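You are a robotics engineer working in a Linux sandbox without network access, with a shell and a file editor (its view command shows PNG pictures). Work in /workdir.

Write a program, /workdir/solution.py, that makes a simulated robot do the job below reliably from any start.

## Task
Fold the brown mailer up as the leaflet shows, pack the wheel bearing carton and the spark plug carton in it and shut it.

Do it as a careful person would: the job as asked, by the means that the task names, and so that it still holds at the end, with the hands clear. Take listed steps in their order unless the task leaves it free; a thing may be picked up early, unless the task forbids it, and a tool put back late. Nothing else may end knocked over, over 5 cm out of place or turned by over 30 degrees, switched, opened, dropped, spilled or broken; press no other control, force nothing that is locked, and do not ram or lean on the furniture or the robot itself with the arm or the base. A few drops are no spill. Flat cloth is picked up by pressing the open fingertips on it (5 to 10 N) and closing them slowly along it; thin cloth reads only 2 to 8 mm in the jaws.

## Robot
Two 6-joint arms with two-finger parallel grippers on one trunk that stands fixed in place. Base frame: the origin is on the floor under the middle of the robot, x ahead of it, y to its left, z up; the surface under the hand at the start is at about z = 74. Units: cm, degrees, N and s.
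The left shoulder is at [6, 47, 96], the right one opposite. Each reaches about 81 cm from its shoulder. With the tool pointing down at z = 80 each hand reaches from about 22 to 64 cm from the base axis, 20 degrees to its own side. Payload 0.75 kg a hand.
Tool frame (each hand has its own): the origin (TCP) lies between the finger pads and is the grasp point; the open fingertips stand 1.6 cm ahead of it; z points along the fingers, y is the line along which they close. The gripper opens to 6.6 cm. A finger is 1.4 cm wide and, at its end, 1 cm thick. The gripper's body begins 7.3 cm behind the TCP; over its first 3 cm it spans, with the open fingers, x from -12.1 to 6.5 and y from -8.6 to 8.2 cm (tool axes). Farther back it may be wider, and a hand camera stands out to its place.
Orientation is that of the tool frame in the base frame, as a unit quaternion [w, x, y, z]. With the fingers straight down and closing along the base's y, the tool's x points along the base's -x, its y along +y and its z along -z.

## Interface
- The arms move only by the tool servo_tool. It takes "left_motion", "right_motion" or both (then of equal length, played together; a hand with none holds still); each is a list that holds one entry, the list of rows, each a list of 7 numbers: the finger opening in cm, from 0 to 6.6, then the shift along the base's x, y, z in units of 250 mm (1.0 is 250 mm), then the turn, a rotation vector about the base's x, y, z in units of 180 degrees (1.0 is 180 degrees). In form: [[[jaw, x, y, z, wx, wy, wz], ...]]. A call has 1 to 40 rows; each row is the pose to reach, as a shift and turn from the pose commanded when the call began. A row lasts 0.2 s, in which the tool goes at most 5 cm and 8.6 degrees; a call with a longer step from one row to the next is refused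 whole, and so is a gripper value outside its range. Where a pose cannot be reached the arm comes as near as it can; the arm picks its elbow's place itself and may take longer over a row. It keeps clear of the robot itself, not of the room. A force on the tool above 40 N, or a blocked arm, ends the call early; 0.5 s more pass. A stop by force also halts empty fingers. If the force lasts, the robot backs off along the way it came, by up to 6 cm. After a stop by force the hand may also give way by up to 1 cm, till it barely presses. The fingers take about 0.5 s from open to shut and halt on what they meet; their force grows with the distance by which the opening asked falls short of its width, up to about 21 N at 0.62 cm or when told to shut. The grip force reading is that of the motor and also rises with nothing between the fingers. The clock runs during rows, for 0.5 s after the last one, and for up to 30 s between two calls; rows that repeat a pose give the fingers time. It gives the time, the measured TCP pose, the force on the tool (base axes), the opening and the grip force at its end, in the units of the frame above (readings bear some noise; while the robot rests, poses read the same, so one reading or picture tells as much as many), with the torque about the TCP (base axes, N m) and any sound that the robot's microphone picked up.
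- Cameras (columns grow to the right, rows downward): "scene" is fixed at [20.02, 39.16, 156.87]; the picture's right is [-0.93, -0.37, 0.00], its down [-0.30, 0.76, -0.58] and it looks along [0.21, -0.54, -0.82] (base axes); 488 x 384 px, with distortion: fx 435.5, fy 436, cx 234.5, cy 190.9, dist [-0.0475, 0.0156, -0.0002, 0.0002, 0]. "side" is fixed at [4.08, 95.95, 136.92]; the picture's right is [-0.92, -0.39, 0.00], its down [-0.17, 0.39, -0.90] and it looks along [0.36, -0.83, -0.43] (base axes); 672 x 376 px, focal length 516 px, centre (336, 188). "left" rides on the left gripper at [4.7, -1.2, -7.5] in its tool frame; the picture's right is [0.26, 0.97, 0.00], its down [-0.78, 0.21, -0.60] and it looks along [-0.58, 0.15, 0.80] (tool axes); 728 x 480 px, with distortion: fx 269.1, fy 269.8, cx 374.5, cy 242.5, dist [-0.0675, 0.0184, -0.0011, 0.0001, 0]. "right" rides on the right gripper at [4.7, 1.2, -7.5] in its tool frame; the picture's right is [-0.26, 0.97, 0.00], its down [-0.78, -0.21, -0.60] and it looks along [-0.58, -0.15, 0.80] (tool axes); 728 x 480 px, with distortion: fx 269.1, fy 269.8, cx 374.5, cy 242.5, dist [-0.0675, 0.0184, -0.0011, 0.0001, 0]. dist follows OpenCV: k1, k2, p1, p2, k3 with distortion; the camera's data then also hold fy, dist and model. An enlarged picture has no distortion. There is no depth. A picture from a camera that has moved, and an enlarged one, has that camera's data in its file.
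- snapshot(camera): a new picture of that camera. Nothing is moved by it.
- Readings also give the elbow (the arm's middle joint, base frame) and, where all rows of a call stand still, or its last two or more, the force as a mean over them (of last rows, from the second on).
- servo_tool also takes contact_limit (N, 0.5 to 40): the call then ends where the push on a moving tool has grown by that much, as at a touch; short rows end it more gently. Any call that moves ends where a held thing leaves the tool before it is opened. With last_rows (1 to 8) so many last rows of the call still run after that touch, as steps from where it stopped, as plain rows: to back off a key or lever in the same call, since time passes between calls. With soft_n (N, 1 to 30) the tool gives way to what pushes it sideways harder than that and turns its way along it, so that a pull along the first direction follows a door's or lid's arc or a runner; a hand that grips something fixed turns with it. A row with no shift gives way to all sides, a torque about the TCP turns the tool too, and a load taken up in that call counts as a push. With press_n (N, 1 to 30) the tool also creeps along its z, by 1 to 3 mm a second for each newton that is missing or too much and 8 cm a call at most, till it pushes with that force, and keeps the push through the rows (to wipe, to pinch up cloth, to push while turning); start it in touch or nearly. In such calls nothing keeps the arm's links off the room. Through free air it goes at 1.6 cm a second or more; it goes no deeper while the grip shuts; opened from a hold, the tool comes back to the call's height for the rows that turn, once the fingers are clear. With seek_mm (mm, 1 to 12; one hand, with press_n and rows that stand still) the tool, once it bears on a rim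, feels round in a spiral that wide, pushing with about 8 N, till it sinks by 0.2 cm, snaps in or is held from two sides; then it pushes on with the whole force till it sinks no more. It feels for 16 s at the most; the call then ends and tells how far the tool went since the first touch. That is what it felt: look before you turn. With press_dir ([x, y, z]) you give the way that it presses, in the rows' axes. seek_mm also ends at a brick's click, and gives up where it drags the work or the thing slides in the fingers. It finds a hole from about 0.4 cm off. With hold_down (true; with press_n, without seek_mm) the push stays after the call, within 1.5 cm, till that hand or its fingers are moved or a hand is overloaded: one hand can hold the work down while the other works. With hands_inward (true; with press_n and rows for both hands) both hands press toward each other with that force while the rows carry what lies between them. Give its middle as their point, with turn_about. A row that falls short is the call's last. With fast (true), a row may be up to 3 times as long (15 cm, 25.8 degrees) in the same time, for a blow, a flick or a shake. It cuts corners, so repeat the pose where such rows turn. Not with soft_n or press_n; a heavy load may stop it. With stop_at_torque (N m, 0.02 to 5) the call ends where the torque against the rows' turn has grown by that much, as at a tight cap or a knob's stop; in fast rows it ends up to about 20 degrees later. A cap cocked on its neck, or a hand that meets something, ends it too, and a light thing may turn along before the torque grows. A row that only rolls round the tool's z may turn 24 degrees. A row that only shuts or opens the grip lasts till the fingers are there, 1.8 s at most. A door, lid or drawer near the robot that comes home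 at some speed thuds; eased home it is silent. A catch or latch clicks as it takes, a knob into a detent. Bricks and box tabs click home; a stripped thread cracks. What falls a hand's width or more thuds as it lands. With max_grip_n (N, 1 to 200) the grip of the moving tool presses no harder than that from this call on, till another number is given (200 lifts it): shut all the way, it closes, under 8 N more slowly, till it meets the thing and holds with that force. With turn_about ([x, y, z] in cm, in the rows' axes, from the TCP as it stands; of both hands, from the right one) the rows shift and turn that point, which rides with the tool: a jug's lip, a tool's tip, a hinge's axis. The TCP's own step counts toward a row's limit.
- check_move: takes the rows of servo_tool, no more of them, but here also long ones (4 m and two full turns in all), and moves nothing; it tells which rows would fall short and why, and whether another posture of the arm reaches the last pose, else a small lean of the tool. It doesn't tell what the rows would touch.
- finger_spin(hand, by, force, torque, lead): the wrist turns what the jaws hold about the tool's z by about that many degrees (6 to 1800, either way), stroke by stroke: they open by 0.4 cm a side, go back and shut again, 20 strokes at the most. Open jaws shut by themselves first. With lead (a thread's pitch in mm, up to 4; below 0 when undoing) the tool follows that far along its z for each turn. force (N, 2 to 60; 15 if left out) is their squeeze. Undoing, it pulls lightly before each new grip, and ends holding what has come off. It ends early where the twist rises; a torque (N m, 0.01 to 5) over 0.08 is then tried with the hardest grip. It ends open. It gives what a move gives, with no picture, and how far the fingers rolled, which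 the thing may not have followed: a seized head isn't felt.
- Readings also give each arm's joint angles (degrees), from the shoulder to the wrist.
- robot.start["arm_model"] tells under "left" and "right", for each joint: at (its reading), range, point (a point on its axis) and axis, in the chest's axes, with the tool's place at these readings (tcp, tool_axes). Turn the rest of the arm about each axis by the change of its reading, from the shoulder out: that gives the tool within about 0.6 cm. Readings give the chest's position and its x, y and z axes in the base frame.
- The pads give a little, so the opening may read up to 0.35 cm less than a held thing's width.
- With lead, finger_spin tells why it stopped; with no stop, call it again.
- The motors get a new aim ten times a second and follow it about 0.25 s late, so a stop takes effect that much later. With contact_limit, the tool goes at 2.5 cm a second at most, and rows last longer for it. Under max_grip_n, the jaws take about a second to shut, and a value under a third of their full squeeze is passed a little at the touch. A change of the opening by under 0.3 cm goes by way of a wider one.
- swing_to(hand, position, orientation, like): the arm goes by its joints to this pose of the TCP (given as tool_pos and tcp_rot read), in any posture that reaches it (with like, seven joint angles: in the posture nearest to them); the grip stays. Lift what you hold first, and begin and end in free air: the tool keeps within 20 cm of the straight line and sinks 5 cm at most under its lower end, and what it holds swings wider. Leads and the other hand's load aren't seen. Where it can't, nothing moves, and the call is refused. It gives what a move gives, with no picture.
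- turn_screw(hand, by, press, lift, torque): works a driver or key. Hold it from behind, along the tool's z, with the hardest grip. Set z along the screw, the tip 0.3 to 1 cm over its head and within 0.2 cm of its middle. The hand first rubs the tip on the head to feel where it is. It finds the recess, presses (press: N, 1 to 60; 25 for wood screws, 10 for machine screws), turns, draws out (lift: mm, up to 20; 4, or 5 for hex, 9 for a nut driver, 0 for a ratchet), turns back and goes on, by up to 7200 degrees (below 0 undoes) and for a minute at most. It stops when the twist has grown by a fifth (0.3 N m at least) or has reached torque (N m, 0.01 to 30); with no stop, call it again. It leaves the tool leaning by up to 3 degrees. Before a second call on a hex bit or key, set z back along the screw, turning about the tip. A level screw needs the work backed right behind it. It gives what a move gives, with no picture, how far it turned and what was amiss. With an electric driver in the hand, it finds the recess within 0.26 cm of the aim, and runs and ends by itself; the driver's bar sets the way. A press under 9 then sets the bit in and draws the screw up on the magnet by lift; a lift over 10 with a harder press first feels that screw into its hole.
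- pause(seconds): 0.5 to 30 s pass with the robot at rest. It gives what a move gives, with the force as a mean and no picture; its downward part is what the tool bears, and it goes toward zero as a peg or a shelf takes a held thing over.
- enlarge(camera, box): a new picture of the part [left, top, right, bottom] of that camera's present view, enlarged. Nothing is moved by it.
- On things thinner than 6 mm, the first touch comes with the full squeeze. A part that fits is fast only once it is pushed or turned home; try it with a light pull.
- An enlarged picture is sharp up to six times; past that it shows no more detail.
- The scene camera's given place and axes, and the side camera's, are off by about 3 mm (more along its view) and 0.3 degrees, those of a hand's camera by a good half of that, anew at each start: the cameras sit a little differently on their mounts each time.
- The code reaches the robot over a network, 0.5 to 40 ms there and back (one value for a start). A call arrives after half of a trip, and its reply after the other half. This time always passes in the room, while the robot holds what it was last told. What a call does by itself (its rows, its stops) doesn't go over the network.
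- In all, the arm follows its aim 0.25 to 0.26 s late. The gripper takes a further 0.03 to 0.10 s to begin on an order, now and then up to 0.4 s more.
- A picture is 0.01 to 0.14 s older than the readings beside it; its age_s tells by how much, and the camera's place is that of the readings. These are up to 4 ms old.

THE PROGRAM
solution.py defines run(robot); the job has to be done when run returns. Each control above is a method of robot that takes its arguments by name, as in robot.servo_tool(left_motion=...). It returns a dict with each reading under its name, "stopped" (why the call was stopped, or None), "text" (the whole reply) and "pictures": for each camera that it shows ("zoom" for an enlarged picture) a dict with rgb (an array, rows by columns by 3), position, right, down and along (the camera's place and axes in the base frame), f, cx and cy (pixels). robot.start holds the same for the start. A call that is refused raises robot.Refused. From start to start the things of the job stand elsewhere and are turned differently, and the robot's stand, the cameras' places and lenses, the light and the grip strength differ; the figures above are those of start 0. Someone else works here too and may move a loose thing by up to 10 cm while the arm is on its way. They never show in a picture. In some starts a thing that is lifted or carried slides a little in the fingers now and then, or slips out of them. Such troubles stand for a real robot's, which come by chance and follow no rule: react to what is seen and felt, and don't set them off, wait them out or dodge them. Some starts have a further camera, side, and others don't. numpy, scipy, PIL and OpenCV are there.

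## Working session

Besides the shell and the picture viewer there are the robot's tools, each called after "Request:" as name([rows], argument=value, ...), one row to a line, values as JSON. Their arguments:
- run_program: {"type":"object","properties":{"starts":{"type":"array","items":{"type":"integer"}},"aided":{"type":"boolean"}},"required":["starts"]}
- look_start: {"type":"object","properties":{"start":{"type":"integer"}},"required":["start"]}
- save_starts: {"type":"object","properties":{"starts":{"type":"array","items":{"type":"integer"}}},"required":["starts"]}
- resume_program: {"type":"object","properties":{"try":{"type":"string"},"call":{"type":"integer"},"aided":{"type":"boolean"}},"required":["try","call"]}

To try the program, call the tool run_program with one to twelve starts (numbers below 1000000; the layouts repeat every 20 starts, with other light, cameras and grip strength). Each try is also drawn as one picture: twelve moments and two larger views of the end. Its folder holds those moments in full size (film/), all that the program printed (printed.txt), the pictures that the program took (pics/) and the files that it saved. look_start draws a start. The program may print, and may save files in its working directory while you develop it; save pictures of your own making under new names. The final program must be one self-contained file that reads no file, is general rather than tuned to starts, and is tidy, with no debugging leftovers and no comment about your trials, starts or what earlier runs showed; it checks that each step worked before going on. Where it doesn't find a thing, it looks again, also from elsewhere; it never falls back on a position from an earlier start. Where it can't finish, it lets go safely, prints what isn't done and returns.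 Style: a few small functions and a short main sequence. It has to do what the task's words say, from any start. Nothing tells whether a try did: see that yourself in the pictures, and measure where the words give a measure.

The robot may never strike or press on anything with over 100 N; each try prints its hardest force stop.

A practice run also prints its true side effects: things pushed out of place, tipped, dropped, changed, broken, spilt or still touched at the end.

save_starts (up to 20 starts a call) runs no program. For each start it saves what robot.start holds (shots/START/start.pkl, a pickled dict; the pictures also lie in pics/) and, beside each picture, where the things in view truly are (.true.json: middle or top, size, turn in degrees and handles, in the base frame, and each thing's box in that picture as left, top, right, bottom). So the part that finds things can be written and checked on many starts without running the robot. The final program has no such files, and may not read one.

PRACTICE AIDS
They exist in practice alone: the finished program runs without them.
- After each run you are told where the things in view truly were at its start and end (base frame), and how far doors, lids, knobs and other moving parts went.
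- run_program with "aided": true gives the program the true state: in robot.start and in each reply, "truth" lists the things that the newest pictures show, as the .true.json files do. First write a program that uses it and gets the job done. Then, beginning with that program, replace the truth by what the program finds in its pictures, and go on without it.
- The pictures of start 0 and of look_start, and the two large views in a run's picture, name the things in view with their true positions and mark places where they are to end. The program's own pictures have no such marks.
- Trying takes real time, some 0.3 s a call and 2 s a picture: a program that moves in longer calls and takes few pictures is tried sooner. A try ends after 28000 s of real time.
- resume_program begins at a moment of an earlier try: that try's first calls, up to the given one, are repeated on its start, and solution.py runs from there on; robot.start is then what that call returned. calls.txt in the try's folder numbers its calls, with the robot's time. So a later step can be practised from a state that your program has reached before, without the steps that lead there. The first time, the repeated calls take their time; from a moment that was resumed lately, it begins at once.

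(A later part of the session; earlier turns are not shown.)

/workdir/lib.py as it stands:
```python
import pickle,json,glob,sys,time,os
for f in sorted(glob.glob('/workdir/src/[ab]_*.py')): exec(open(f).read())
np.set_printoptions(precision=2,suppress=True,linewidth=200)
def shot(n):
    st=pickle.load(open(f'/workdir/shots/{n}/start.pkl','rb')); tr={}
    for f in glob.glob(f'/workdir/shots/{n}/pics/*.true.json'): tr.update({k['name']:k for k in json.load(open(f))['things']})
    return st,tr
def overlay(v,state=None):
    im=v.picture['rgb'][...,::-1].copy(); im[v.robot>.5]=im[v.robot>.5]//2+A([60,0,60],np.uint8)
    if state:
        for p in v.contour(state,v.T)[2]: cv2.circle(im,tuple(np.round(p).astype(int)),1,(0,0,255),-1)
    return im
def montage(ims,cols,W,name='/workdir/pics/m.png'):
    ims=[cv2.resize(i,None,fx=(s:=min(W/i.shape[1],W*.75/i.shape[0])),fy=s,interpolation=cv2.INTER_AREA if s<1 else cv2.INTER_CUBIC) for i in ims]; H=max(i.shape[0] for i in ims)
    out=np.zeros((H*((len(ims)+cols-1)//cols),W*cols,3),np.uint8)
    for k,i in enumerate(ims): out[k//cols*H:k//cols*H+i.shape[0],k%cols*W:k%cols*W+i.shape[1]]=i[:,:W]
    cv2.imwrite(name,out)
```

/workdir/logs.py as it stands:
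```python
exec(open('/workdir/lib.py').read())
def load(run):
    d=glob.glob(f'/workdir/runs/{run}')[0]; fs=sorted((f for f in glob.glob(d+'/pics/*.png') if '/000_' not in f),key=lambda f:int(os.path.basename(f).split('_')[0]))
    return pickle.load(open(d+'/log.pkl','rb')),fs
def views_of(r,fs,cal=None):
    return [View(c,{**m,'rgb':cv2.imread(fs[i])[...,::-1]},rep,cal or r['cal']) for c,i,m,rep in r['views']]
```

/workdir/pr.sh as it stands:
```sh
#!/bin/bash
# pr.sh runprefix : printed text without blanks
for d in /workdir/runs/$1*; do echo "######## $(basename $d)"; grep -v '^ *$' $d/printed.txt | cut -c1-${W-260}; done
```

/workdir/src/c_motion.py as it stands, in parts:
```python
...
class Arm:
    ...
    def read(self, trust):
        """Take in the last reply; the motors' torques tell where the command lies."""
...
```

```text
truly, parts that move: brown mailer back wall turns from 90 (shut) to 0 (open) degrees: -0 at the start, -0.6 to 147.7 on the way, 91.3 at the end; brown mailer front wall turns from 90 (shut) to 0 (open) degrees: 0 at the start, 0 to 141.7 on the way, 82 at the end; brown mailer left outer wall turns from 90 (shut) to 0 (open) degrees: -0 at the start, -1.3 to 90.5 on the way, 89.5 at the end; brown mailer left back ear turns from 90 (shut) to 0 (open) degrees: 0 at the start, -14.3 to 147.6 on the way, 89.4 at the end; brown mailer left front ear turns from 90 (shut) to 0 (open) degrees: -0 at the start, -4.1 to 153 on the way, 89.3 at the end; brown mailer left wall top turns from 90 (shut) to 0 (open) degrees: -0 at the start, -0 to 103.2 on the way, 89 at the end; brown mailer right outer wall turns from 90 (shut) to 0 (open) degrees: -0 at the start, -0.2 to 90.5 on the way, 89.5 at the end; brown mailer right back ear turns from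 90 (shut) to 0 (open) degrees: 0 at the start, -1.3 to 150.6 on the way, 89.4 at the end
 [l1.2/15N/j6.5] lid=79 
  look a96 t1107 [] lid=91 tuck=85 x=37.6 
The mailer is packed and shut.

start 23: the program ran to its end; ended at 463 s after 288 calls; force stops 0; side effects: none; picture: runs/049_start23/film.png
truly, at the start (base frame, cm): brown mailer middle [34.2, -1.5, 74.1], turned -103.0 degrees; wheel bearing carton middle [55.1, -18.9, 74.8], turned 70.0 degrees; brown mailer inside top [34.6, -1.6, 74.2], turned -103.0 degrees; spark plug carton middle [28.1, -27.3, 75.0], turned -139.0 degrees; brown mailer left outer wall middle [36.7, 9.8, 74.1], turned to -0.0 degrees (shut 90.0, open 0.0); brown mailer left front ear middle [29.3, 10.2, 74.1], turned to -0.0 degrees (shut 90.0, open 0.0); brown mailer left back ear middle [43.7, 7.0, 74.1], turned to 0.0 degrees (shut 90.0, open 0.0); brown mailer left wall top middle [37.4, 12.9, 74.1], turned to -0.0 degrees (shut 90.0, open 0.0); brown mailer front wall middle [26.9, 0.1, 74.1], turned to 0.0 degrees (shut 90.0, open 0.0); brown mailer back wall middle [41.6, -3.2, 74.1], turned to -0.0 degrees (shut 90.0, open 0.0); brown mailer left inner wall middle [38.1, 15.9, 74.1], turned to -0.0 degrees (shut 90.0, open 0.0); brown mailer left lid wing middle [51.0, 4.9, 74.1], turned to 0.0 degrees (shut 90.0, open 0.0); brown mailer lid middle [48.8, -4.8, 74.1], turned to -0.0 degrees (shut 90.0, open 0.0); brown mailer right outer wall middle [31.7, -12.8, 74.1], turned to -0.0 degrees (shut 90.0, open 0.0); brown mailer right front ear middle [24.8, -10.0, 74.1], turned to -0.0 degrees (shut 90.0, open 0.0); brown mailer right back ear middle [39.2, -13.2, 74.1], turned to 0.0 degrees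 (shut 90.0, open 0.0)
truly, at the end (base frame, cm): brown mailer middle [27.1, -0.7, 74.1], turned -113.0 degrees; wheel bearing carton middle [54.9, -27.0, 74.8], turned 0.0 degrees; brown mailer inside top [27.5, -0.9, 74.2], turned -113.0 degrees; spark plug carton middle [28.7, -27.0, 75.0], turned -180.0 degrees; brown mailer right lid wing middle [29.6, -12.5, 84.3], turned to 9.2 degrees (shut 90.0, open 0.0); brown mailer tuck flap middle [35.3, -4.2, 91.1], turned to -0.0 degrees (shut 90.0, open 0.0); brown mailer left lid wing middle [37.6, 5.6, 84.2], turned to 1.0 degrees (shut 90.0, open 0.0); brown mailer lid middle [33.7, -3.5, 84.2], turned to 0.9 degrees (shut 90.0, open 0.0); brown mailer left inner wall middle [34.1, 15.7, 74.1], turned to 0.0 degrees (shut 90.0, open 0.0); brown mailer right back ear middle [28.0, -12.3, 76.8], turned to 0.3 degrees (shut 90.0, open 0.0); brown mailer left front ear middle [26.6, 10.7, 76.8], turned to -1.1 degrees (shut 90.0, open 0.0); brown mailer left wall top middle [32.9, 12.9, 74.1], turned to -0.1 degrees (shut 90.0, open 0.0); brown mailer left back ear middle [36.0, 6.7, 76.8], turned to 0.4 degrees (shut 90.0, open 0.0); brown mailer left outer wall middle [31.6, 9.9, 74.1], turned to 0.0 degrees (shut 90.0, open 0.0); brown mailer back wall middle [32.1, -2.8, 77.0], turned to 75.3 degrees (shut 90.0, open 0.0); brown mailer right inner wall middle [20.2, -17.1, 74.1], turned to -0.0 degrees (shut 90.0, open 0.0)
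truly, parts that move: brown mailer left outer wall turns from 90 (shut) to 0 (open) degrees: -0 at the start, -1 to 0.9 on the way, 0 at the end; brown mailer left front ear turns from 90 (shut) to 0 (open) degrees: -0 at the start, -3.6 to 0.1 on the way, -1.1 at the end; brown mailer left back ear turns from 90 (shut) to 0 (open) degrees: 0 at the start, 0 to 0.9 on the way, 0.4 at the end; brown mailer left wall top turns from 90 (shut) to 0 (open) degrees: -0 at the start, -0.1 to -0 on the way, -0.1 at the end; brown mailer front wall turns from 90 (shut) to 0 (open) degrees: 0 at the start, 0 to 141.1 on the way, 83.2 at the end; brown mailer back wall turns from 90 (shut) to 0 (open) degrees: -0 at the start, -0.5 to 132.9 on the way, 75.3 at the end; brown mailer left inner wall turns from 90 (shut) to 0 (open) degrees: -0 at the start, -0 to 0.2 on the way, 0 at the end; brown mailer left lid wing turns from 90 (shut) to 0 (open) degrees: 0 at the start, 0 to 2.9 on the way, 1 at the end
aring carton'], pack ['spark plug carton'], fold_tuck [-1], fold_wing [-1], fold_wing [1], shut []

start 24: the program ran to its end; ended at 1289 s after 741 calls; force stops 0; side effects: none; picture: runs/049_start24/film.png
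truly, at the start (base frame, cm): brown mailer middle [40.0, 5.6, 74.1], turned 175.0 degrees; wheel bearing carton middle [29.5, -22.5, 74.8], turned -13.0 degrees; brown mailer inside top [39.9, 5.2, 74.2], turned 175.0 degrees; spark plug carton middle [45.3, -25.4, 75.0], turned -125.0 degrees; brown mailer tuck flap middle [37.9, -16.4, 74.1], turned to -0.0 degrees (shut 90.0, open 0.0); brown mailer right outer wall middle [28.5, 6.7, 74.1], turned to -0.0 degrees (shut 90.0, open 0.0); brown mailer right wall top middle [25.3, 7.0, 74.1], turned to -0.0 degrees (shut 90.0, open 0.0); brown mailer right inner wall middle [22.2, 7.3, 74.1], turned to -0.0 degrees (shut 90.0, open 0.0); brown mailer right back ear middle [29.0, -0.7, 74.1], turned to 0.0 degrees (shut 90.0, open 0.0); brown mailer right front ear middle [30.4, 13.9, 74.1], turned to -0.0 degrees (shut 90.0, open 0.0); brown mailer lid middle [38.6, -9.3, 74.1], turned to -0.0 degrees (shut 90.0, open 0.0); brown mailer right lid wing middle [28.7, -8.4, 74.1], turned to 0.0 degrees (shut 90.0, open 0.0); brown mailer back wall middle [39.3, -1.9, 74.1], turned to -0.0 degrees (shut 90.0, open 0.0); brown mailer front wall middle [40.7, 13.1, 74.1], turned to 0.0 degrees (shut 90.0, open 0.0); brown mailer left lid wing middle [48.5, -10.2, 74.1], turned to 0.0 degrees (shut 90.0, open 0.0); brown mailer left back ear middle [49.6, -2.6, 74.1], turned to 0.0 degrees (shut 90.0, open 0.0)
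truly, at the end (base frame, cm): brown mailer middle [37.3, 0.5, 74.1], turned -90.0 degrees; wheel bearing carton middle [36.6, -2.4, 75.0], turned 89.0 degrees; brown mailer left lid wing middle [36.8, 8.1, 80.8], turned to 92.8 degrees (shut 90.0, open 0.0); brown mailer left wall top middle [37.3, 8.9, 80.0], turned to 89.3 degrees (shut 90.0, open 0.0); brown mailer right lid wing middle [36.9, -7.2, 80.8], turned to 92.3 degrees (shut 90.0, open 0.0); brown mailer right wall top middle [37.4, -7.9, 80.0], turned to 86.9 degrees (shut 90.0, open 0.0); brown mailer left front ear middle [34.3, 8.8, 77.1], turned to 89.3 degrees (shut 90.0, open 0.0); brown mailer left outer wall middle [37.3, 9.1, 77.1], turned to 89.5 degrees (shut 90.0, open 0.0); brown mailer right front ear middle [34.4, -7.9, 77.1], turned to 89.3 degrees (shut 90.0, open 0.0); brown mailer left inner wall middle [37.3, 8.6, 77.1], turned to 90.0 degrees (shut 90.0, open 0.0); brown mailer right outer wall middle [37.4, -8.1, 77.1], turned to 89.5 degrees (shut 90.0, open 0.0); brown mailer tuck flap middle [31.8, 0.4, 84.6], turned to 44.7 degrees (shut 90.0, open 0.0); brown mailer lid middle [38.1, 0.5, 82.6], turned to 54.0 degrees (shut 90.0, open 0.0); folded work t-shirt middle [45.2, 40.5, 76.9], turned -89.0 degrees; brown mailer front wall middle [32.4, 0.4, 77.0], turned to 82.8 degrees (shut 90.0, open 0.0); folded work t-shirt middle [44.7, 40.7, 74.9], turned -91.0 degrees
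truly, parts that move: brown mailer tuck flap turns from 90 (shut) to 0 (open) degrees: -0 at the start, -0 to 120 on the way, 44.7 at the end; brown mailer right outer wall turns from 90 (shut) to 0 (open) degrees: -0 at the start, -0.1 to 90.4 on the way, 89.5 at the end; brown mailer right wall top turns from 90 (shut) to 0 (open) degrees: -0 at the start, -0.3 to 89 on the way, 86.9 at the end; brown mailer right inner wall turns from 90 (shut) to 0 (open) degrees: -0 at the start, -0 to 108.6 on the way, 92.4 at the end; brown mailer right back ear turns from 90 (shut) to 0 (open) degrees: 0 at the start, -2.4 to 138 on the way, 89.4 at the end; brown mailer right front ear turns from 90 (shut) to 0 (open) degrees: -0 at the start, -5.3 to 155.3 on the way, 89.3 at the end; brown mailer lid turns from 90 (shut) to 0 (open) degrees: -0 at the start, -5.9 to 87 on the way, 54 at the end; brown mailer right lid wing turns from 90 (shut) to 0 (open) degrees: 0 at the start, -13.2 to 155.3 on the way, 92.3 at the end
d=55 tuck=43 
shut []: the lid crease stands at 55 degrees
  look a98 t1289 []  
Not done: shut []

start 25: the program ran to its end; ended at 1219 s after 692 calls; force stops 0; side effects: none; picture: runs/049_start25/film.png
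truly, at the start (base frame, cm): brown mailer middle [37.2, 4.8, 74.1], turned -66.0 degrees; wheel bearing carton middle [26.5, -16.6, 74.8], turned -164.0 degrees; brown mailer inside top [37.6, 4.9, 74.2], turned -66.0 degrees; spark plug carton middle [43.1, -26.2, 75.0], turned 171.0 degrees; brown mailer left outer wall middle [32.6, 15.4, 74.1], turned to -0.0 degrees (shut 90.0, open 0.0); brown mailer left front ear middle [26.3, 11.3, 74.1], turned to -0.0 degrees (shut 90.0, open 0.0); brown mailer left wall top middle [31.3, 18.3, 74.1], turned to -0.0 degrees (shut 90.0, open 0.0); brown mailer left back ear middle [39.8, 17.2, 74.1], turned to 0.0 degrees (shut 90.0, open 0.0); brown mailer front wall middle [30.3, 1.8, 74.1], turned to 0.0 degrees (shut 90.0, open 0.0); brown mailer back wall middle [44.1, 7.8, 74.1], turned to -0.0 degrees (shut 90.0, open 0.0); brown mailer left inner wall middle [30.0, 21.1, 74.1], turned to -0.0 degrees (shut 90.0, open 0.0); brown mailer right front ear middle [34.6, -7.6, 74.1], turned to -0.0 degrees (shut 90.0, open 0.0); brown mailer left lid wing middle [47.0, 19.9, 74.1], turned to 0.0 degrees (shut 90.0, open 0.0); brown mailer lid middle [50.9, 10.8, 74.1], turned to -0.0 degrees (shut 90.0, open 0.0); brown mailer right outer wall middle [41.8, -5.8, 74.1], turned to -0.0 degrees (shut 90.0, open 0.0); brown mailer right inner wall middle [44.4, -11.6, 74.1], turned to -0.0 degrees (shut 90.0, open 0.0)
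truly, at the end (base frame, cm): brown mailer middle [37.4, 1.2, 74.1], turned -89.0 degrees; wheel bearing carton middle [36.6, -1.8, 75.0], turned 0.0 degrees; spark plug carton middle [39.4, 4.4, 76.0], turned -98.0 degrees; brown mailer left lid wing middle [36.7, 9.0, 80.8], turned to 88.9 degrees (shut 90.0, open 0.0); brown mailer left wall top middle [37.2, 9.6, 80.0], turned to 91.0 degrees (shut 90.0, open 0.0); brown mailer right lid wing middle [37.0, -6.5, 80.8], turned to 91.4 degrees (shut 90.0, open 0.0); brown mailer right wall top middle [37.5, -7.1, 80.0], turned to 87.4 degrees (shut 90.0, open 0.0); brown mailer left outer wall middle [37.2, 9.8, 77.1], turned to 89.5 degrees (shut 90.0, open 0.0); brown mailer left front ear middle [34.2, 9.5, 77.1], turned to 89.4 degrees (shut 90.0, open 0.0); brown mailer left inner wall middle [37.2, 9.3, 77.1], turned to 88.3 degrees (shut 90.0, open 0.0); brown mailer tuck flap middle [31.9, 1.1, 84.8], turned to 42.9 degrees (shut 90.0, open 0.0); brown mailer right front ear middle [34.5, -7.2, 77.1], turned to 89.4 degrees (shut 90.0, open 0.0); brown mailer right outer wall middle [37.5, -7.4, 77.1], turned to 89.5 degrees (shut 90.0, open 0.0); brown mailer lid middle [38.1, 1.2, 82.6], turned to 53.8 degrees (shut 90.0, open 0.0); folded work t-shirt middle [45.2, 40.5, 76.9], turned -89.0 degrees; brown mailer front wall middle [32.4, 1.1, 77.0], turned to 82.8 degrees (shut 90.0, open 0.0)
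truly, parts that move: brown mailer left outer wall turns from 90 (shut) to 0 (open) degrees: -0 at the start, -1.3 to 90.4 on the way, 89.5 at the end; brown mailer left front ear turns from 90 (shut) to 0 (open) degrees: -0 at the start, -4.3 to 152.7 on the way, 89.4 at the end; brown mailer left wall top turns from 90 (shut) to 0 (open) degrees: -0 at the start, -0.1 to 103 on the way, 91 at the end; brown mailer left back ear turns from 90 (shut) to 0 (open) degrees: 0 at the start, -16.6 to 150.3 on the way, 89.4 at the end; brown mailer front wall turns from 90 (shut) to 0 (open) degrees: 0 at the start, 0 to 141.9 on the way, 82.8 at the end; brown mailer back wall turns from 90 (shut) to 0 (open) degrees: -0 at the start, -0.7 to 148.3 on the way, 91.3 at the end; brown mailer left inner wall turns from 90 (shut) to 0 (open) degrees: -0 at the start, -0.1 to 108.1 on the way, 88.3 at the end; brown mailer right front ear turns from 90 (shut) to 0 (open) degrees: -0 at the start, -5.3 to 154.8 on the way, 89.4 at the end
p=85 Lwin=95 
shut []: the lid crease stands at 54 degrees
  look a98 t1219 []  
Not done: shut []

start 26: the program ran to its end; ended at 1366 s after 810 calls; force stops 0; side effects: none; picture: runs/049_start26/film.png
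truly, at the start (base frame, cm): brown mailer middle [35.7, -1.7, 74.1], turned -126.0 degrees; wheel bearing carton middle [31.5, -27.4, 74.8], turned 106.0 degrees; brown mailer inside top [36.1, -1.9, 74.2], turned -126.0 degrees; spark plug carton middle [53.8, -23.6, 75.1], turned 148.0 degrees; brown mailer front wall middle [29.6, 2.7, 74.1], turned to -0.0 degrees (shut 90.0, open 0.0); brown mailer left front ear middle [35.8, 11.0, 74.1], turned to -0.0 degrees (shut 90.0, open 0.0); brown mailer left outer wall middle [42.5, 7.7, 74.1], turned to -0.0 degrees (shut 90.0, open 0.0); brown mailer back wall middle [41.9, -6.1, 74.1], turned to -0.0 degrees (shut 90.0, open 0.0); brown mailer left wall top middle [44.4, 10.3, 74.1], turned to -0.0 degrees (shut 90.0, open 0.0); brown mailer left back ear middle [47.8, 2.4, 74.1], turned to 0.0 degrees (shut 90.0, open 0.0); brown mailer right front ear middle [23.7, -5.7, 74.1], turned to 0.0 degrees (shut 90.0, open 0.0); brown mailer right outer wall middle [29.0, -11.0, 74.1], turned to 0.0 degrees (shut 90.0, open 0.0); brown mailer left inner wall middle [46.2, 12.8, 74.1], turned to -0.0 degrees (shut 90.0, open 0.0); brown mailer right back ear middle [35.6, -14.3, 74.1], turned to 0.0 degrees (shut 90.0, open 0.0); brown mailer right wall top middle [27.1, -13.6, 74.1], turned to -0.0 degrees (shut 90.0, open 0.0); brown mailer lid middle [47.9, -10.5, 74.1], turned to -0.0 degrees (shut 90.0, open 0.0)
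truly, at the end (base frame, cm): brown mailer middle [37.6, 1.2, 74.1], turned -89.0 degrees; brown mailer left lid wing middle [36.9, 8.8, 80.8], turned to 92.6 degrees (shut 90.0, open 0.0); brown mailer left wall top middle [37.4, 9.6, 80.0], turned to 88.4 degrees (shut 90.0, open 0.0); brown mailer right lid wing middle [37.3, -6.6, 80.8], turned to 90.4 degrees (shut 90.0, open 0.0); brown mailer right wall top middle [37.8, -7.2, 80.0], turned to 87.7 degrees (shut 90.0, open 0.0); brown mailer left front ear middle [34.4, 9.5, 77.1], turned to 89.5 degrees (shut 90.0, open 0.0); brown mailer left outer wall middle [37.4, 9.8, 77.1], turned to 89.5 degrees (shut 90.0, open 0.0); brown mailer left inner wall middle [37.4, 9.3, 77.1], turned to 90.9 degrees (shut 90.0, open 0.0); brown mailer tuck flap middle [32.0, 1.1, 84.9], turned to 37.8 degrees (shut 90.0, open 0.0); brown mailer right front ear middle [34.7, -7.2, 77.1], turned to 89.5 degrees (shut 90.0, open 0.0); brown mailer right outer wall middle [37.8, -7.4, 77.1], turned to 89.5 degrees (shut 90.0, open 0.0); brown mailer lid middle [38.3, 1.2, 82.5], turned to 54.4 degrees (shut 90.0, open 0.0); folded work t-shirt middle [45.2, 40.5, 76.9], turned -89.0 degrees; brown mailer front wall middle [32.6, 1.1, 77.0], turned to 81.9 degrees (shut 90.0, open 0.0); folded work t-shirt middle [44.7, 40.7, 74.9], turned -91.0 degrees; mailer leaflet middle [75.6, -8.3, 87.3], turned -97.0 degrees
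truly, parts that move: brown mailer front wall turns from 90 (shut) to 0 (open) degrees: -0 at the start, -0 to 141.9 on the way, 81.9 at the end; brown mailer left front ear turns from 90 (shut) to 0 (open) degrees: -0 at the start, -4.3 to 153.9 on the way, 89.5 at the end; brown mailer left outer wall turns from 90 (shut) to 0 (open) degrees: -0 at the start, -1.5 to 90.4 on the way, 89.5 at the end; brown mailer back wall turns from 90 (shut) to 0 (open) degrees: -0 at the start, -0.6 to 148.6 on the way, 91.3 at the end; brown mailer left wall top turns from 90 (shut) to 0 (open) degrees: -0 at the start, -0 to 103.6 on the way, 88.4 at the end; brown mailer left back ear turns from 90 (shut) to 0 (open) degrees: 0 at the start, -17.6 to 147.6 on the way, 89.4 at the end; brown mailer right front ear turns from 90 (shut) to 0 (open) degrees: 0 at the start, -5.6 to 152.9 on the way, 89.5 at the end; brown mailer right outer wall turns from 90 (shut) to 0 (open) degrees: 0 at the start, -0.1 to 90.6 on the way, 89.5 at the end
d=54 tuck=38 
shut []: the lid crease stands at 54 degrees
  look a97 t1366 []  
Not done: shut []

start 27: the program ran to its end; ended at 868 s after 466 calls; force stops 0; side effects: none; picture: runs/049_start27/film.png
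truly, at the start (base frame, cm): brown mailer middle [36.2, 5.3, 74.1], turned -59.0 degrees; wheel bearing carton middle [41.9, -13.5, 74.9], turned 121.0 degrees; brown mailer inside top [36.6, 5.5, 74.2], turned -59.0 degrees; spark plug carton middle [52.3, -23.1, 75.0], turned -100.0 degrees; brown mailer left front ear middle [24.6, 10.2, 74.1], turned to 0.0 degrees (shut 90.0, open 0.0); brown mailer left outer wall middle [30.2, 15.1, 74.1], turned to -0.0 degrees (shut 90.0, open 0.0); brown mailer front wall middle [29.8, 1.4, 74.1], turned to 0.0 degrees (shut 90.0, open 0.0); brown mailer left wall top middle [28.6, 17.9, 74.1], turned to -0.0 degrees (shut 90.0, open 0.0); brown mailer left inner wall middle [26.9, 20.5, 74.1], turned to -0.0 degrees (shut 90.0, open 0.0); brown mailer left back ear middle [37.1, 17.9, 74.1], turned to 0.0 degrees (shut 90.0, open 0.0); brown mailer right inner wall middle [45.6, -9.9, 74.1], turned to 0.0 degrees (shut 90.0, open 0.0); brown mailer back wall middle [42.7, 9.2, 74.1], turned to -0.0 degrees (shut 90.0, open 0.0); brown mailer right wall top middle [43.9, -7.3, 74.1], turned to -0.0 degrees (shut 90.0, open 0.0); brown mailer right front ear middle [35.3, -7.4, 74.1], turned to 0.0 degrees (shut 90.0, open 0.0); brown mailer right outer wall middle [42.3, -4.6, 74.1], turned to -0.0 degrees (shut 90.0, open 0.0); brown mailer left lid wing middle [43.9, 21.6, 74.1], turned to -0.0 degrees (shut 90.0, open 0.0)
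truly, at the end (base frame, cm): brown mailer middle [37.9, 0.5, 74.1], turned -91.0 degrees; wheel bearing carton middle [27.6, -27.3, 74.8], turned 90.0 degrees; brown mailer inside top [38.3, 0.5, 74.2], turned -91.0 degrees; spark plug carton middle [46.9, -27.5, 75.0], turned 180.0 degrees; brown mailer left lid wing middle [43.3, 10.4, 84.5], turned to 1.2 degrees (shut 90.0, open 0.0); brown mailer right lid wing middle [43.0, -9.5, 84.5], turned to 1.1 degrees (shut 90.0, open 0.0); brown mailer left wall top middle [38.0, 8.9, 80.0], turned to 91.5 degrees (shut 90.0, open 0.0); brown mailer right inner wall middle [37.6, -16.3, 76.5], turned to -0.1 degrees (shut 90.0, open 0.0); brown mailer tuck flap middle [43.6, 0.5, 91.6], turned to 0.4 degrees (shut 90.0, open 0.0); brown mailer left outer wall middle [38.0, 9.1, 77.1], turned to 89.5 degrees (shut 90.0, open 0.0); brown mailer left front ear middle [35.4, 8.9, 76.9], turned to 89.4 degrees (shut 90.0, open 0.0); brown mailer left inner wall middle [38.0, 8.6, 77.1], turned to 87.8 degrees (shut 90.0, open 0.0); brown mailer right wall top middle [37.7, -14.1, 74.3], turned to 44.5 degrees (shut 90.0, open 0.0); brown mailer left back ear middle [40.8, 8.9, 77.0], turned to 89.4 degrees (shut 90.0, open 0.0); brown mailer right front ear middle [35.1, -8.2, 76.9], turned to 78.0 degrees (shut 90.0, open 0.0); brown mailer right back ear middle [41.4, -9.4, 76.9], turned to 36.5 degrees (shut 90.0, open 0.0)
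truly, parts that move: brown mailer left front ear turns from 90 (shut) to 0 (open) degrees: 0 at the start, -4.1 to 153.3 on the way, 89.4 at the end; brown mailer left outer wall turns from 90 (shut) to 0 (open) degrees: -0 at the start, -1 to 90.4 on the way, 89.5 at the end; brown mailer front wall turns from 90 (shut) to 0 (open) degrees: 0 at the start, 0 to 141.6 on the way, 90.2 at the end; brown mailer left wall top turns from 90 (shut) to 0 (open) degrees: -0 at the start, -0 to 103.6 on the way, 91.5 at the end; brown mailer left inner wall turns from 90 (shut) to 0 (open) degrees: -0 at the start, -0 to 107.7 on the way, 87.8 at the end; brown mailer left back ear turns from 90 (shut) to 0 (open) degrees: 0 at the start, -17.7 to 146.4 on the way, 89.4 at the end; brown mailer right inner wall turns from 90 (shut) to 0 (open) degrees: 0 at the start, -1.3 to 12.6 on the way, -0.1 at the end; brown mailer back wall turns from 90 (shut) to 0 (open) degrees: -0 at the start, -0.4 to 148.7 on the way, 86.1 at the end
aring carton'], pack ['spark plug carton'], fold_tuck [-1], fold_wing [-1], fold_wing [1], shut []

start 28: the program ran to its end; ended at 1207 s after 672 calls; force stops 0; side effects: none; picture: runs/049_start28/film.png
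truly, at the start (base frame, cm): brown mailer middle [35.2, -2.3, 74.1], turned -73.0 degrees; wheel bearing carton middle [42.4, -30.9, 74.8], turned -26.0 degrees; brown mailer inside top [35.6, -2.2, 74.2], turned -73.0 degrees; spark plug carton middle [29.7, -30.2, 75.0], turned 134.0 degrees; brown mailer right inner wall middle [40.5, -19.3, 74.1], turned to -0.0 degrees (shut 90.0, open 0.0); brown mailer right wall top middle [39.6, -16.3, 74.1], turned to -0.0 degrees (shut 90.0, open 0.0); brown mailer right front ear middle [31.2, -14.3, 74.1], turned to -0.0 degrees (shut 90.0, open 0.0); brown mailer right outer wall middle [38.6, -13.3, 74.1], turned to -0.0 degrees (shut 90.0, open 0.0); brown mailer left front ear middle [25.1, 5.4, 74.1], turned to -0.0 degrees (shut 90.0, open 0.0); brown mailer front wall middle [28.0, -4.5, 74.1], turned to 0.0 degrees (shut 90.0, open 0.0); brown mailer left outer wall middle [31.8, 8.8, 74.1], turned to -0.0 degrees (shut 90.0, open 0.0); brown mailer left wall top middle [30.8, 11.8, 74.1], turned to -0.0 degrees (shut 90.0, open 0.0); brown mailer left back ear middle [39.2, 9.8, 74.1], turned to 0.0 degrees (shut 90.0, open 0.0); brown mailer left inner wall middle [29.9, 14.8, 74.1], turned to -0.0 degrees (shut 90.0, open 0.0); brown mailer back wall middle [42.4, 0.0, 74.1], turned to -0.0 degrees (shut 90.0, open 0.0); brown mailer right back ear middle [45.3, -9.9, 74.1], turned to 0.0 degrees (shut 90.0, open 0.0)
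truly, at the end (base frame, cm): brown mailer middle [36.4, 0.6, 74.1], turned -89.0 degrees; wheel bearing carton middle [35.4, -2.3, 75.0], turned 89.0 degrees; brown mailer left lid wing middle [35.7, 8.4, 80.8], turned to 88.9 degrees (shut 90.0, open 0.0); brown mailer left wall top middle [36.2, 9.0, 80.0], turned to 90.4 degrees (shut 90.0, open 0.0); brown mailer right lid wing middle [36.1, -7.1, 80.8], turned to 91.3 degrees (shut 90.0, open 0.0); brown mailer right wall top middle [36.6, -7.8, 80.0], turned to 88.8 degrees (shut 90.0, open 0.0); brown mailer left outer wall middle [36.2, 9.2, 77.1], turned to 89.5 degrees (shut 90.0, open 0.0); brown mailer left front ear middle [33.2, 8.9, 77.1], turned to 89.3 degrees (shut 90.0, open 0.0); brown mailer right front ear middle [33.6, -7.8, 77.1], turned to 89.3 degrees (shut 90.0, open 0.0); brown mailer right outer wall middle [36.6, -8.0, 77.1], turned to 89.5 degrees (shut 90.0, open 0.0); brown mailer tuck flap middle [30.9, 0.5, 84.7], turned to 44.8 degrees (shut 90.0, open 0.0); brown mailer right inner wall middle [36.6, -7.5, 77.1], turned to 90.5 degrees (shut 90.0, open 0.0); brown mailer lid middle [37.2, 0.6, 82.6], turned to 53.7 degrees (shut 90.0, open 0.0); folded work t-shirt middle [45.2, 40.5, 76.9], turned -89.0 degrees; brown mailer front wall middle [31.4, 0.5, 77.0], turned to 82.7 degrees (shut 90.0, open 0.0); folded work t-shirt middle [44.7, 40.7, 74.9], turned -91.0 degrees
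truly, parts that move: brown mailer right inner wall turns from 90 (shut) to 0 (open) degrees: -0 at the start, -0.1 to 107.9 on the way, 90.5 at the end; brown mailer right wall top turns from 90 (shut) to 0 (open) degrees: -0 at the start, -0 to 90.5 on the way, 88.8 at the end; brown mailer right front ear turns from 90 (shut) to 0 (open) degrees: -0 at the start, -5.6 to 155.6 on the way, 89.3 at the end; brown mailer right outer wall turns from 90 (shut) to 0 (open) degrees: -0 at the start, -0.3 to 90.6 on the way, 89.5 at the end; brown mailer left front ear turns from 90 (shut) to 0 (open) degrees: -0 at the start, -4.7 to 154.7 on the way, 89.3 at the end; brown mailer front wall turns from 90 (shut) to 0 (open) degrees: 0 at the start, 0 to 142.2 on the way, 82.7 at the end; brown mailer left outer wall turns from 90 (shut) to 0 (open) degrees: -0 at the start, -1.4 to 90.4 on the way, 89.5 at the end; brown mailer left wall top turns from 90 (shut) to 0 (open) degrees: -0 at the start, -0.7 to 103.1 on the way, 90.4 at the end
Rfe=89
shut []: the lid crease stands at 55 degrees
  look a97 t1207 []  !Rfe=89
Not done: shut []

start 30: the program ran to its end; ended at 1540 s after 961 calls; force stops 0; side effects: none; picture: runs/049_start30/film.png
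truly, at the start (base frame, cm): brown mailer middle [36.8, 2.5, 74.1], turned 112.0 degrees; wheel bearing carton middle [51.7, -25.5, 74.8], turned 101.0 degrees; brown mailer inside top [36.4, 2.3, 74.2], turned 112.0 degrees; spark plug carton middle [45.1, -29.8, 75.0], turned -110.0 degrees; brown mailer right outer wall middle [32.4, 13.2, 74.1], turned to -0.0 degrees (shut 90.0, open 0.0); brown mailer right wall top middle [31.2, 16.1, 74.1], turned to -0.0 degrees (shut 90.0, open 0.0); brown mailer right front ear middle [39.7, 14.8, 74.1], turned to -0.0 degrees (shut 90.0, open 0.0); brown mailer right back ear middle [26.1, 9.3, 74.1], turned to 0.0 degrees (shut 90.0, open 0.0); brown mailer right inner wall middle [30.1, 19.0, 74.1], turned to -0.0 degrees (shut 90.0, open 0.0); brown mailer front wall middle [43.7, 5.3, 74.1], turned to 0.0 degrees (shut 90.0, open 0.0); brown mailer back wall middle [29.8, -0.3, 74.1], turned to -0.0 degrees (shut 90.0, open 0.0); brown mailer left inner wall middle [43.5, -14.0, 74.1], turned to -0.0 degrees (shut 90.0, open 0.0); brown mailer right lid wing middle [19.1, 6.0, 74.1], turned to 0.0 degrees (shut 90.0, open 0.0); brown mailer lid middle [22.9, -3.1, 74.1], turned to -0.0 degrees (shut 90.0, open 0.0); brown mailer left wall top middle [42.3, -11.1, 74.1], turned to -0.0 degrees (shut 90.0, open 0.0); brown mailer left outer wall middle [41.1, -8.2, 74.1], turned to -0.0 degrees (shut 90.0, open 0.0)
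truly, at the end (base frame, cm): brown mailer middle [38.5, 0.5, 74.1], turned -90.0 degrees; wheel bearing carton middle [38.1, -2.3, 75.0], turned -91.0 degrees; brown mailer left lid wing middle [38.0, 8.2, 80.8], turned to 88.9 degrees (shut 90.0, open 0.0); brown mailer left wall top middle [38.4, 8.8, 80.0], turned to 90.1 degrees (shut 90.0, open 0.0); brown mailer right lid wing middle [38.0, -7.3, 80.8], turned to 90.8 degrees (shut 90.0, open 0.0); brown mailer right wall top middle [38.5, -7.9, 80.0], turned to 88.3 degrees (shut 90.0, open 0.0); brown mailer left front ear middle [35.4, 8.8, 77.1], turned to 89.4 degrees (shut 90.0, open 0.0); brown mailer left outer wall middle [38.4, 9.1, 77.1], turned to 89.5 degrees (shut 90.0, open 0.0); brown mailer right front ear middle [35.5, -7.9, 77.1], turned to 89.3 degrees (shut 90.0, open 0.0); brown mailer right outer wall middle [38.5, -8.1, 77.1], turned to 89.5 degrees (shut 90.0, open 0.0); brown mailer left inner wall middle [38.4, 8.5, 77.1], turned to 89.2 degrees (shut 90.0, open 0.0); brown mailer tuck flap middle [32.9, 0.4, 84.8], turned to 41.0 degrees (shut 90.0, open 0.0); brown mailer lid middle [39.2, 0.5, 82.6], turned to 53.9 degrees (shut 90.0, open 0.0); folded work t-shirt middle [45.2, 40.5, 76.9], turned -89.0 degrees; brown mailer front wall middle [33.5, 0.4, 77.0], turned to 82.3 degrees (shut 90.0, open 0.0); folded work t-shirt middle [44.7, 40.7, 74.9], turned -91.0 degrees
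truly, parts that move: brown mailer right outer wall turns from 90 (shut) to 0 (open) degrees: -0 at the start, -0.6 to 90.6 on the way, 89.5 at the end; brown mailer right wall top turns from 90 (shut) to 0 (open) degrees: -0 at the start, -0 to 90.6 on the way, 88.3 at the end; brown mailer right front ear turns from 90 (shut) to 0 (open) degrees: -0 at the start, -5.1 to 153 on the way, 89.3 at the end; brown mailer right back ear turns from 90 (shut) to 0 (open) degrees: 0 at the start, -9.2 to 145.6 on the way, 89.4 at the end; brown mailer right inner wall turns from 90 (shut) to 0 (open) degrees: -0 at the start, -0.1 to 108.4 on the way, 90.9 at the end; brown mailer front wall turns from 90 (shut) to 0 (open) degrees: 0 at the start, 0 to 141.7 on the way, 82.3 at the end; brown mailer back wall turns from 90 (shut) to 0 (open) degrees: -0 at the start, -0.6 to 150 on the way, 91.3 at the end; brown mailer left inner wall turns from 90 (shut) to 0 (open) degrees: -0 at the start, -0 to 108 on the way, 89.2 at the end
t []: the lid crease stands at 56 degrees
  look a94 t1539 []  !Lwin=89 !Rout=90
Not done: shut []

start 31: the program ran to its end; ended at 1257 s after 729 calls; force stops 0; side effects: none; picture: runs/049_start31/film.png
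truly, at the start (base frame, cm): brown mailer middle [33.5, 6.5, 74.1], turned -157.0 degrees; wheel bearing carton middle [52.8, -19.2, 74.8], turned -123.0 degrees; brown mailer inside top [33.6, 6.1, 74.2], turned -157.0 degrees; spark plug carton middle [22.8, -23.7, 75.0], turned -111.0 degrees; brown mailer front wall middle [30.5, 13.4, 74.1], turned to 0.0 degrees (shut 90.0, open 0.0); brown mailer left front ear middle [40.0, 17.3, 74.1], turned to -0.0 degrees (shut 90.0, open 0.0); brown mailer left outer wall middle [44.1, 11.1, 74.1], turned to -0.0 degrees (shut 90.0, open 0.0); brown mailer right front ear middle [21.1, 9.2, 74.1], turned to -0.0 degrees (shut 90.0, open 0.0); brown mailer back wall middle [36.4, -0.4, 74.1], turned to -0.0 degrees (shut 90.0, open 0.0); brown mailer left wall top middle [47.0, 12.3, 74.1], turned to -0.0 degrees (shut 90.0, open 0.0); brown mailer right outer wall middle [22.8, 2.0, 74.1], turned to -0.0 degrees (shut 90.0, open 0.0); brown mailer left back ear middle [45.8, 3.8, 74.1], turned to 0.0 degrees (shut 90.0, open 0.0); brown mailer left inner wall middle [49.9, 13.5, 74.1], turned to -0.0 degrees (shut 90.0, open 0.0); brown mailer tuck flap middle [42.2, -13.8, 74.1], turned to -0.0 degrees (shut 90.0, open 0.0); brown mailer right wall top middle [19.9, 0.7, 74.1], turned to -0.0 degrees (shut 90.0, open 0.0); brown mailer right back ear middle [26.9, -4.3, 74.1], turned to 0.0 degrees (shut 90.0, open 0.0)
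truly, at the end (base frame, cm): brown mailer middle [37.2, 0.6, 74.1], turned -90.0 degrees; wheel bearing carton middle [36.6, -2.3, 75.0], turned 2.0 degrees; brown mailer left lid wing middle [36.7, 8.3, 80.8], turned to 91.2 degrees (shut 90.0, open 0.0); brown mailer left wall top middle [37.1, 9.0, 80.0], turned to 89.4 degrees (shut 90.0, open 0.0); brown mailer right lid wing middle [36.8, -7.1, 80.8], turned to 91.6 degrees (shut 90.0, open 0.0); brown mailer right wall top middle [37.3, -7.8, 80.0], turned to 87.5 degrees (shut 90.0, open 0.0); brown mailer left front ear middle [34.1, 9.0, 77.1], turned to 89.3 degrees (shut 90.0, open 0.0); brown mailer left outer wall middle [37.1, 9.2, 77.1], turned to 89.5 degrees (shut 90.0, open 0.0); brown mailer left inner wall middle [37.1, 8.7, 77.1], turned to 89.9 degrees (shut 90.0, open 0.0); brown mailer right front ear middle [34.3, -7.8, 77.1], turned to 89.3 degrees (shut 90.0, open 0.0); brown mailer right outer wall middle [37.3, -8.0, 77.1], turned to 89.5 degrees (shut 90.0, open 0.0); brown mailer tuck flap middle [31.6, 0.6, 84.9], turned to 38.6 degrees (shut 90.0, open 0.0); brown mailer lid middle [38.0, 0.6, 82.5], turned to 54.2 degrees (shut 90.0, open 0.0); brown mailer front wall middle [32.2, 0.6, 77.0], turned to 82.3 degrees (shut 90.0, open 0.0); folded work t-shirt middle [40.2, 45.5, 76.9], turned -89.0 degrees; folded work t-shirt middle [39.7, 45.7, 74.9], turned -91.0 degrees
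truly, parts that move: brown mailer front wall turns from 90 (shut) to 0 (open) degrees: 0 at the start, 0 to 142 on the way, 82.3 at the end; brown mailer left front ear turns from 90 (shut) to 0 (open) degrees: -0 at the start, -4.5 to 151.7 on the way, 89.3 at the end; brown mailer left outer wall turns from 90 (shut) to 0 (open) degrees: -0 at the start, -1.5 to 90.4 on the way, 89.5 at the end; brown mailer right front ear turns from 90 (shut) to 0 (open) degrees: -0 at the start, -5.6 to 153.1 on the way, 89.3 at the end; brown mailer back wall turns from 90 (shut) to 0 (open) degrees: -0 at the start, -0.5 to 148.2 on the way, 91.3 at the end; brown mailer left wall top turns from 90 (shut) to 0 (open) degrees: -0 at the start, -0 to 103.5 on the way, 89.4 at the end; brown mailer right outer wall turns from 90 (shut) to 0 (open) degrees: -0 at the start, -0.1 to 90.4 on the way, 89.5 at the end; brown mailer left back ear turns from 90 (shut) to 0 (open) degrees: 0 at the start, -15.6 to 147.2 on the way, 89.4 at the end
ck=36 x=37.7 
shut []: the lid crease stands at 55 degrees
  look a97 t1257 []  
Not done: shut []

start 32: the program ran to its end; ended at 606 s after 376 calls; force stops 0; side effects: none; picture: runs/049_start32/film.png
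truly, at the start (base frame, cm): brown mailer middle [33.4, 6.1, 74.1], turned -133.0 degrees; wheel bearing carton middle [47.1, -28.4, 74.8], turned -30.0 degrees; brown mailer inside top [33.7, 5.8, 74.2], turned -133.0 degrees; spark plug carton middle [28.2, -21.7, 75.0], turned 159.0 degrees; brown mailer front wall middle [27.9, 11.2, 74.1], turned to 0.0 degrees (shut 90.0, open 0.0); brown mailer right front ear middle [21.0, 3.5, 74.1], turned to -0.0 degrees (shut 90.0, open 0.0); brown mailer right outer wall middle [25.6, -2.4, 74.1], turned to -0.0 degrees (shut 90.0, open 0.0); brown mailer back wall middle [39.0, 1.0, 74.1], turned to -0.0 degrees (shut 90.0, open 0.0); brown mailer right wall top middle [23.4, -4.8, 74.1], turned to -0.0 degrees (shut 90.0, open 0.0); brown mailer right back ear middle [31.8, -6.5, 74.1], turned to 0.0 degrees (shut 90.0, open 0.0); brown mailer left front ear middle [35.0, 18.7, 74.1], turned to -0.0 degrees (shut 90.0, open 0.0); brown mailer right inner wall middle [21.3, -7.1, 74.1], turned to -0.0 degrees (shut 90.0, open 0.0); brown mailer right lid wing middle [37.7, -11.4, 74.1], turned to 0.0 degrees (shut 90.0, open 0.0); brown mailer left outer wall middle [41.2, 14.6, 74.1], turned to -0.0 degrees (shut 90.0, open 0.0); brown mailer left back ear middle [45.8, 8.7, 74.1], turned to 0.0 degrees (shut 90.0, open 0.0); brown mailer left wall top middle [43.4, 16.9, 74.1], turned to -0.0 degrees (shut 90.0, open 0.0)
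truly, at the end (base frame, cm): brown mailer middle [25.0, -2.1, 78.3], turned -89.0 degrees; wheel bearing carton middle [55.1, -26.9, 74.8], turned -90.0 degrees; spark plug carton middle [28.9, -27.1, 75.0], turned -180.0 degrees; brown mailer right front ear middle [25.6, -12.4, 83.8], turned to -0.5 degrees (shut 90.0, open 0.0); brown mailer left front ear middle [25.3, 8.2, 83.7], turned to 1.6 degrees (shut 90.0, open 0.0); brown mailer right inner wall middle [25.3, -19.9, 78.3], turned to 0.0 degrees (shut 90.0, open 0.0); brown mailer right wall top middle [25.2, -16.8, 78.3], turned to -0.0 degrees (shut 90.0, open 0.0); brown mailer left inner wall middle [24.9, 15.7, 78.3], turned to -0.0 degrees (shut 90.0, open 0.0); brown mailer right outer wall middle [25.2, -13.6, 78.3], turned to 0.5 degrees (shut 90.0, open 0.0); brown mailer left wall top middle [24.8, 12.6, 78.3], turned to 1.1 degrees (shut 90.0, open 0.0); brown mailer left outer wall middle [24.8, 9.5, 78.3], turned to 0.8 degrees (shut 90.0, open 0.0); brown mailer front wall middle [25.5, -2.1, 83.8], turned to 86.1 degrees (shut 90.0, open 0.0); brown mailer right back ear middle [29.8, -12.3, 74.3], turned to -0.2 degrees (shut 90.0, open 0.0); brown mailer right lid wing middle [37.5, -11.8, 74.4], turned to 2.3 degrees (shut 90.0, open 0.0); brown mailer left back ear middle [29.5, 8.3, 74.3], turned to -0.0 degrees (shut 90.0, open 0.0); brown mailer left lid wing middle [37.2, 8.0, 74.3], turned to -1.1 degrees (shut 90.0, open 0.0)
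truly, parts that move: brown mailer front wall turns from 90 (shut) to 0 (open) degrees: 0 at the start, 0 to 142.2 on the way, 86.1 at the end; brown mailer right front ear turns from 90 (shut) to 0 (open) degrees: -0 at the start, -5.3 to 0.1 on the way, -0.5 at the end; brown mailer right outer wall turns from 90 (shut) to 0 (open) degrees: -0 at the start, -1 to 2 on the way, 0.5 at the end; brown mailer back wall turns from 90 (shut) to 0 (open) degrees: -0 at the start, -0.6 to 140.8 on the way, 68.5 at the end; brown mailer right wall top turns from 90 (shut) to 0 (open) degrees: -0 at the start, -0.3 to -0 on the way, -0 at the end; brown mailer right back ear turns from 90 (shut) to 0 (open) degrees: 0 at the start, -3.7 to 2 on the way, -0.2 at the end; brown mailer left front ear turns from 90 (shut) to 0 (open) degrees: -0 at the start, -4.7 to 9.4 on the way, 1.6 at the end; brown mailer right inner wall turns from 90 (shut) to 0 (open) degrees: -0 at the start, -0 to 0.4 on the way, 0 at the end
aring carton'], pack ['spark plug carton'], fold_tuck [-1], fold_wing [-1], fold_wing [1], shut []
```

```bash
cd /workdir; for n in 20 22 21 24 25 26 28 30 31; do echo "## $n"; W=130 ./pr.sh 049_start$n | awk '/===== 17/,/shut \[\]|packed/' | sed -n '3,9p' | sed 's/ t[0-9]* / /'; done; python3 -c "
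exec(open('logs.py').read())
ims=[]
for n in (20,21,26):
  L,fs=load('049_start%d'%n)
  R=[r for r in L if r['step'].startswith('shut')]
  for r in R[1:6]:
    vs=views_of(r,fs); ims+=[v.picture['rgb'][:,100:-100,::-1] for v in vs if v.camera=='side']
montage(ims,5,330)
"
```

```text
## 20
  look a97 [l0.5/18N/j3.9] lid=31 tuck=90 
  .(46, 112) [l0.4/16N/j3.9 r0.2/21N/j0.0] lid=48 Lwin=92 tuck=108 x=36.9 
  .(66, 116) [l0.5/15N/j3.9 r0.2/17N/j0.0] lid=67 tuck=119 
  .76 [l0.2/7N/j6.6 r0.2/17N/j0.0] lid=71 tuck=99 x=36.4 
  .pressed [l0.4/11N/j6.5] lid=91 tuck=88 
  look a95 [] lid=86 Lwin=98 x=37.3 
The mailer is packed and shut.
## 22
  look a96 [l0.6/17N/j3.9] lid=30 tuck=91 
  .(46, 112) [l0.6/16N/j3.9 r0.2/21N/j0.0] lid=46 tuck=106 x=37.2 
  .(66, 116) [l0.8/14N/j3.9 r0.2/19N/j0.0] lid=64 tuck=116 
  .76 [l0.5/8N/j6.6 r0.2/17N/j0.0] lid=70 tuck=99 
  .pressed [l1.2/15N/j6.5] lid=79 
  look a96 [] lid=91 tuck=85 x=37.6 
The mailer is packed and shut.
## 21
  look a95 [l0.7/17N/j3.9] lid=30 tuck=88 
  .(46, 112) [l0.7/17N/j3.9 r0.2/21N/j0.0] Ltop=94 lid=42 tuck=108 
  .(66, 116) [l0.8/14N/j3.9 r0.2/17N/j0.0] Linn=86 lid=61 tuck=119 
  .76 [l0.3/6N/j6.6 r0.2/16N/j0.0] lid=69 tuck=65 x=37.1 
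  .pressed [l0.8/10N/j6.6] lid=84 tuck=41 
  look a96 [] lid=54 tuck=57 Ltop=88 Linn=91 
shut []: the lid crease stands at 54 degrees
## 24
  look a96 [l0.7/17N/j3.9] lid=27 tuck=90 
  .(46, 112) [l0.6/17N/j3.9 r0.1/20N/j0.0] lid=45 Rout=90 tuck=108 
  .(66, 116) [l0.8/14N/j3.9 r0.1/17N/j0.0] lid=63 tuck=120 
  .76 [l0.5/5N/j6.6 r0.1/16N/j0.0] tuck=73 x=37.2 
  .pressed [l0.8/11N/j6.6] lid=84 tuck=42 
  look a96 [] lid=53 tuck=54 
shut []: the lid crease stands at 53 degrees
## 25
  look a95 [l0.8/17N/j3.9] lid=25 tuck=90 
  .(46, 112) [l0.6/16N/j3.9 r0.2/19N/j0.0] Ltop=91 lid=44 tuck=106 
  .(66, 116) [l0.8/13N/j3.9 r0.2/17N/j0.0] lid=63 tuck=116 
  .76 [l0.1/9N/j6.6 r0.2/16N/j0.0] lid=74 tuck=63 x=37.3 
  .pressed [l1.3/16N/j6.5]  
  look a97 [] lid=51 tuck=56 Ltop=86 
shut []: the lid crease stands at 51 degrees
## 26
  look a95 [l0.7/18N/j3.9] lid=32 tuck=88 
  .(46, 112) [l0.7/15N/j3.9 r0.2/20N/j0.0] tuck=106 lid=48 
  .(66, 116) [l0.9/13N/j3.9 r0.2/19N/j0.0] tuck=116 lid=66 
  .76 [l0.3/6N/j6.6 r0.2/16N/j0.0] tuck=62 back=91 lid=71 x=37.4 
  .pressed [l0.9/11N/j6.5] tuck=39 lid=84 
  look a97 [] lid=53 tuck=52 
shut []: the lid crease stands at 53 degrees
## 28
  look a95 [l0.4/16N/j3.9] lid=30 tuck=92 
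  .(46, 112) [l0.4/16N/j3.9 r0.2/20N/j0.0] lid=45 tuck=106 x=36.9 
  .(66, 116) [l0.6/12N/j4.0 r0.2/17N/j0.0] lid=65 tuck=117 
  .76 [l0.2/5N/j6.6 r0.2/15N/j0.0] lid=72 tuck=63 x=36.3 
  .pressed [l1.1/14N/j6.6] lid=78 
  look a97 [] lid=52 tuck=57 x=37.0 
shut []: the lid crease stands at 52 degrees
## 30
  look a95 [l0.4/19N/j3.9] lid=34 tuck=89 
  .(46, 112) [l0.4/16N/j3.9 r0.3/15N/j0.0] Lwin=93 lid=51 tuck=101 x=38.4 
  .(66, 116) [l0.6/12N/j3.9 r0.3/14N/j0.0] lid=68 tuck=110 
  .76 [l0.2/6N/j6.6 r0.3/13N/j0.0] tuck=60 
  .pressed [l1.2/16N/j6.6] lid=78 
  look a94 [] lid=53 tuck=52 Lwin=98 x=37.7 !Lwin=89
shut []: the lid crease stands at 53 degrees
## 31
  look a97 [l0.7/18N/j3.9] lid=27 tuck=95 
  .(46, 112) [l0.6/18N/j3.9 r0.2/21N/j0.0] lid=44 tuck=107 x=37.5 
  .(66, 116) [l0.8/14N/j4.0 r0.2/19N/j0.0] lid=62 tuck=117 
  .76 [l0.3/6N/j6.6 r0.2/17N/j0.0] lid=72 tuck=64 back=91 x=37.1 
  .pressed [l0.8/11N/j6.5] lid=84 tuck=40 
  look a98 [] lid=53 tuck=53 x=37.5 
shut []: the lid crease stands at 53 degrees
```

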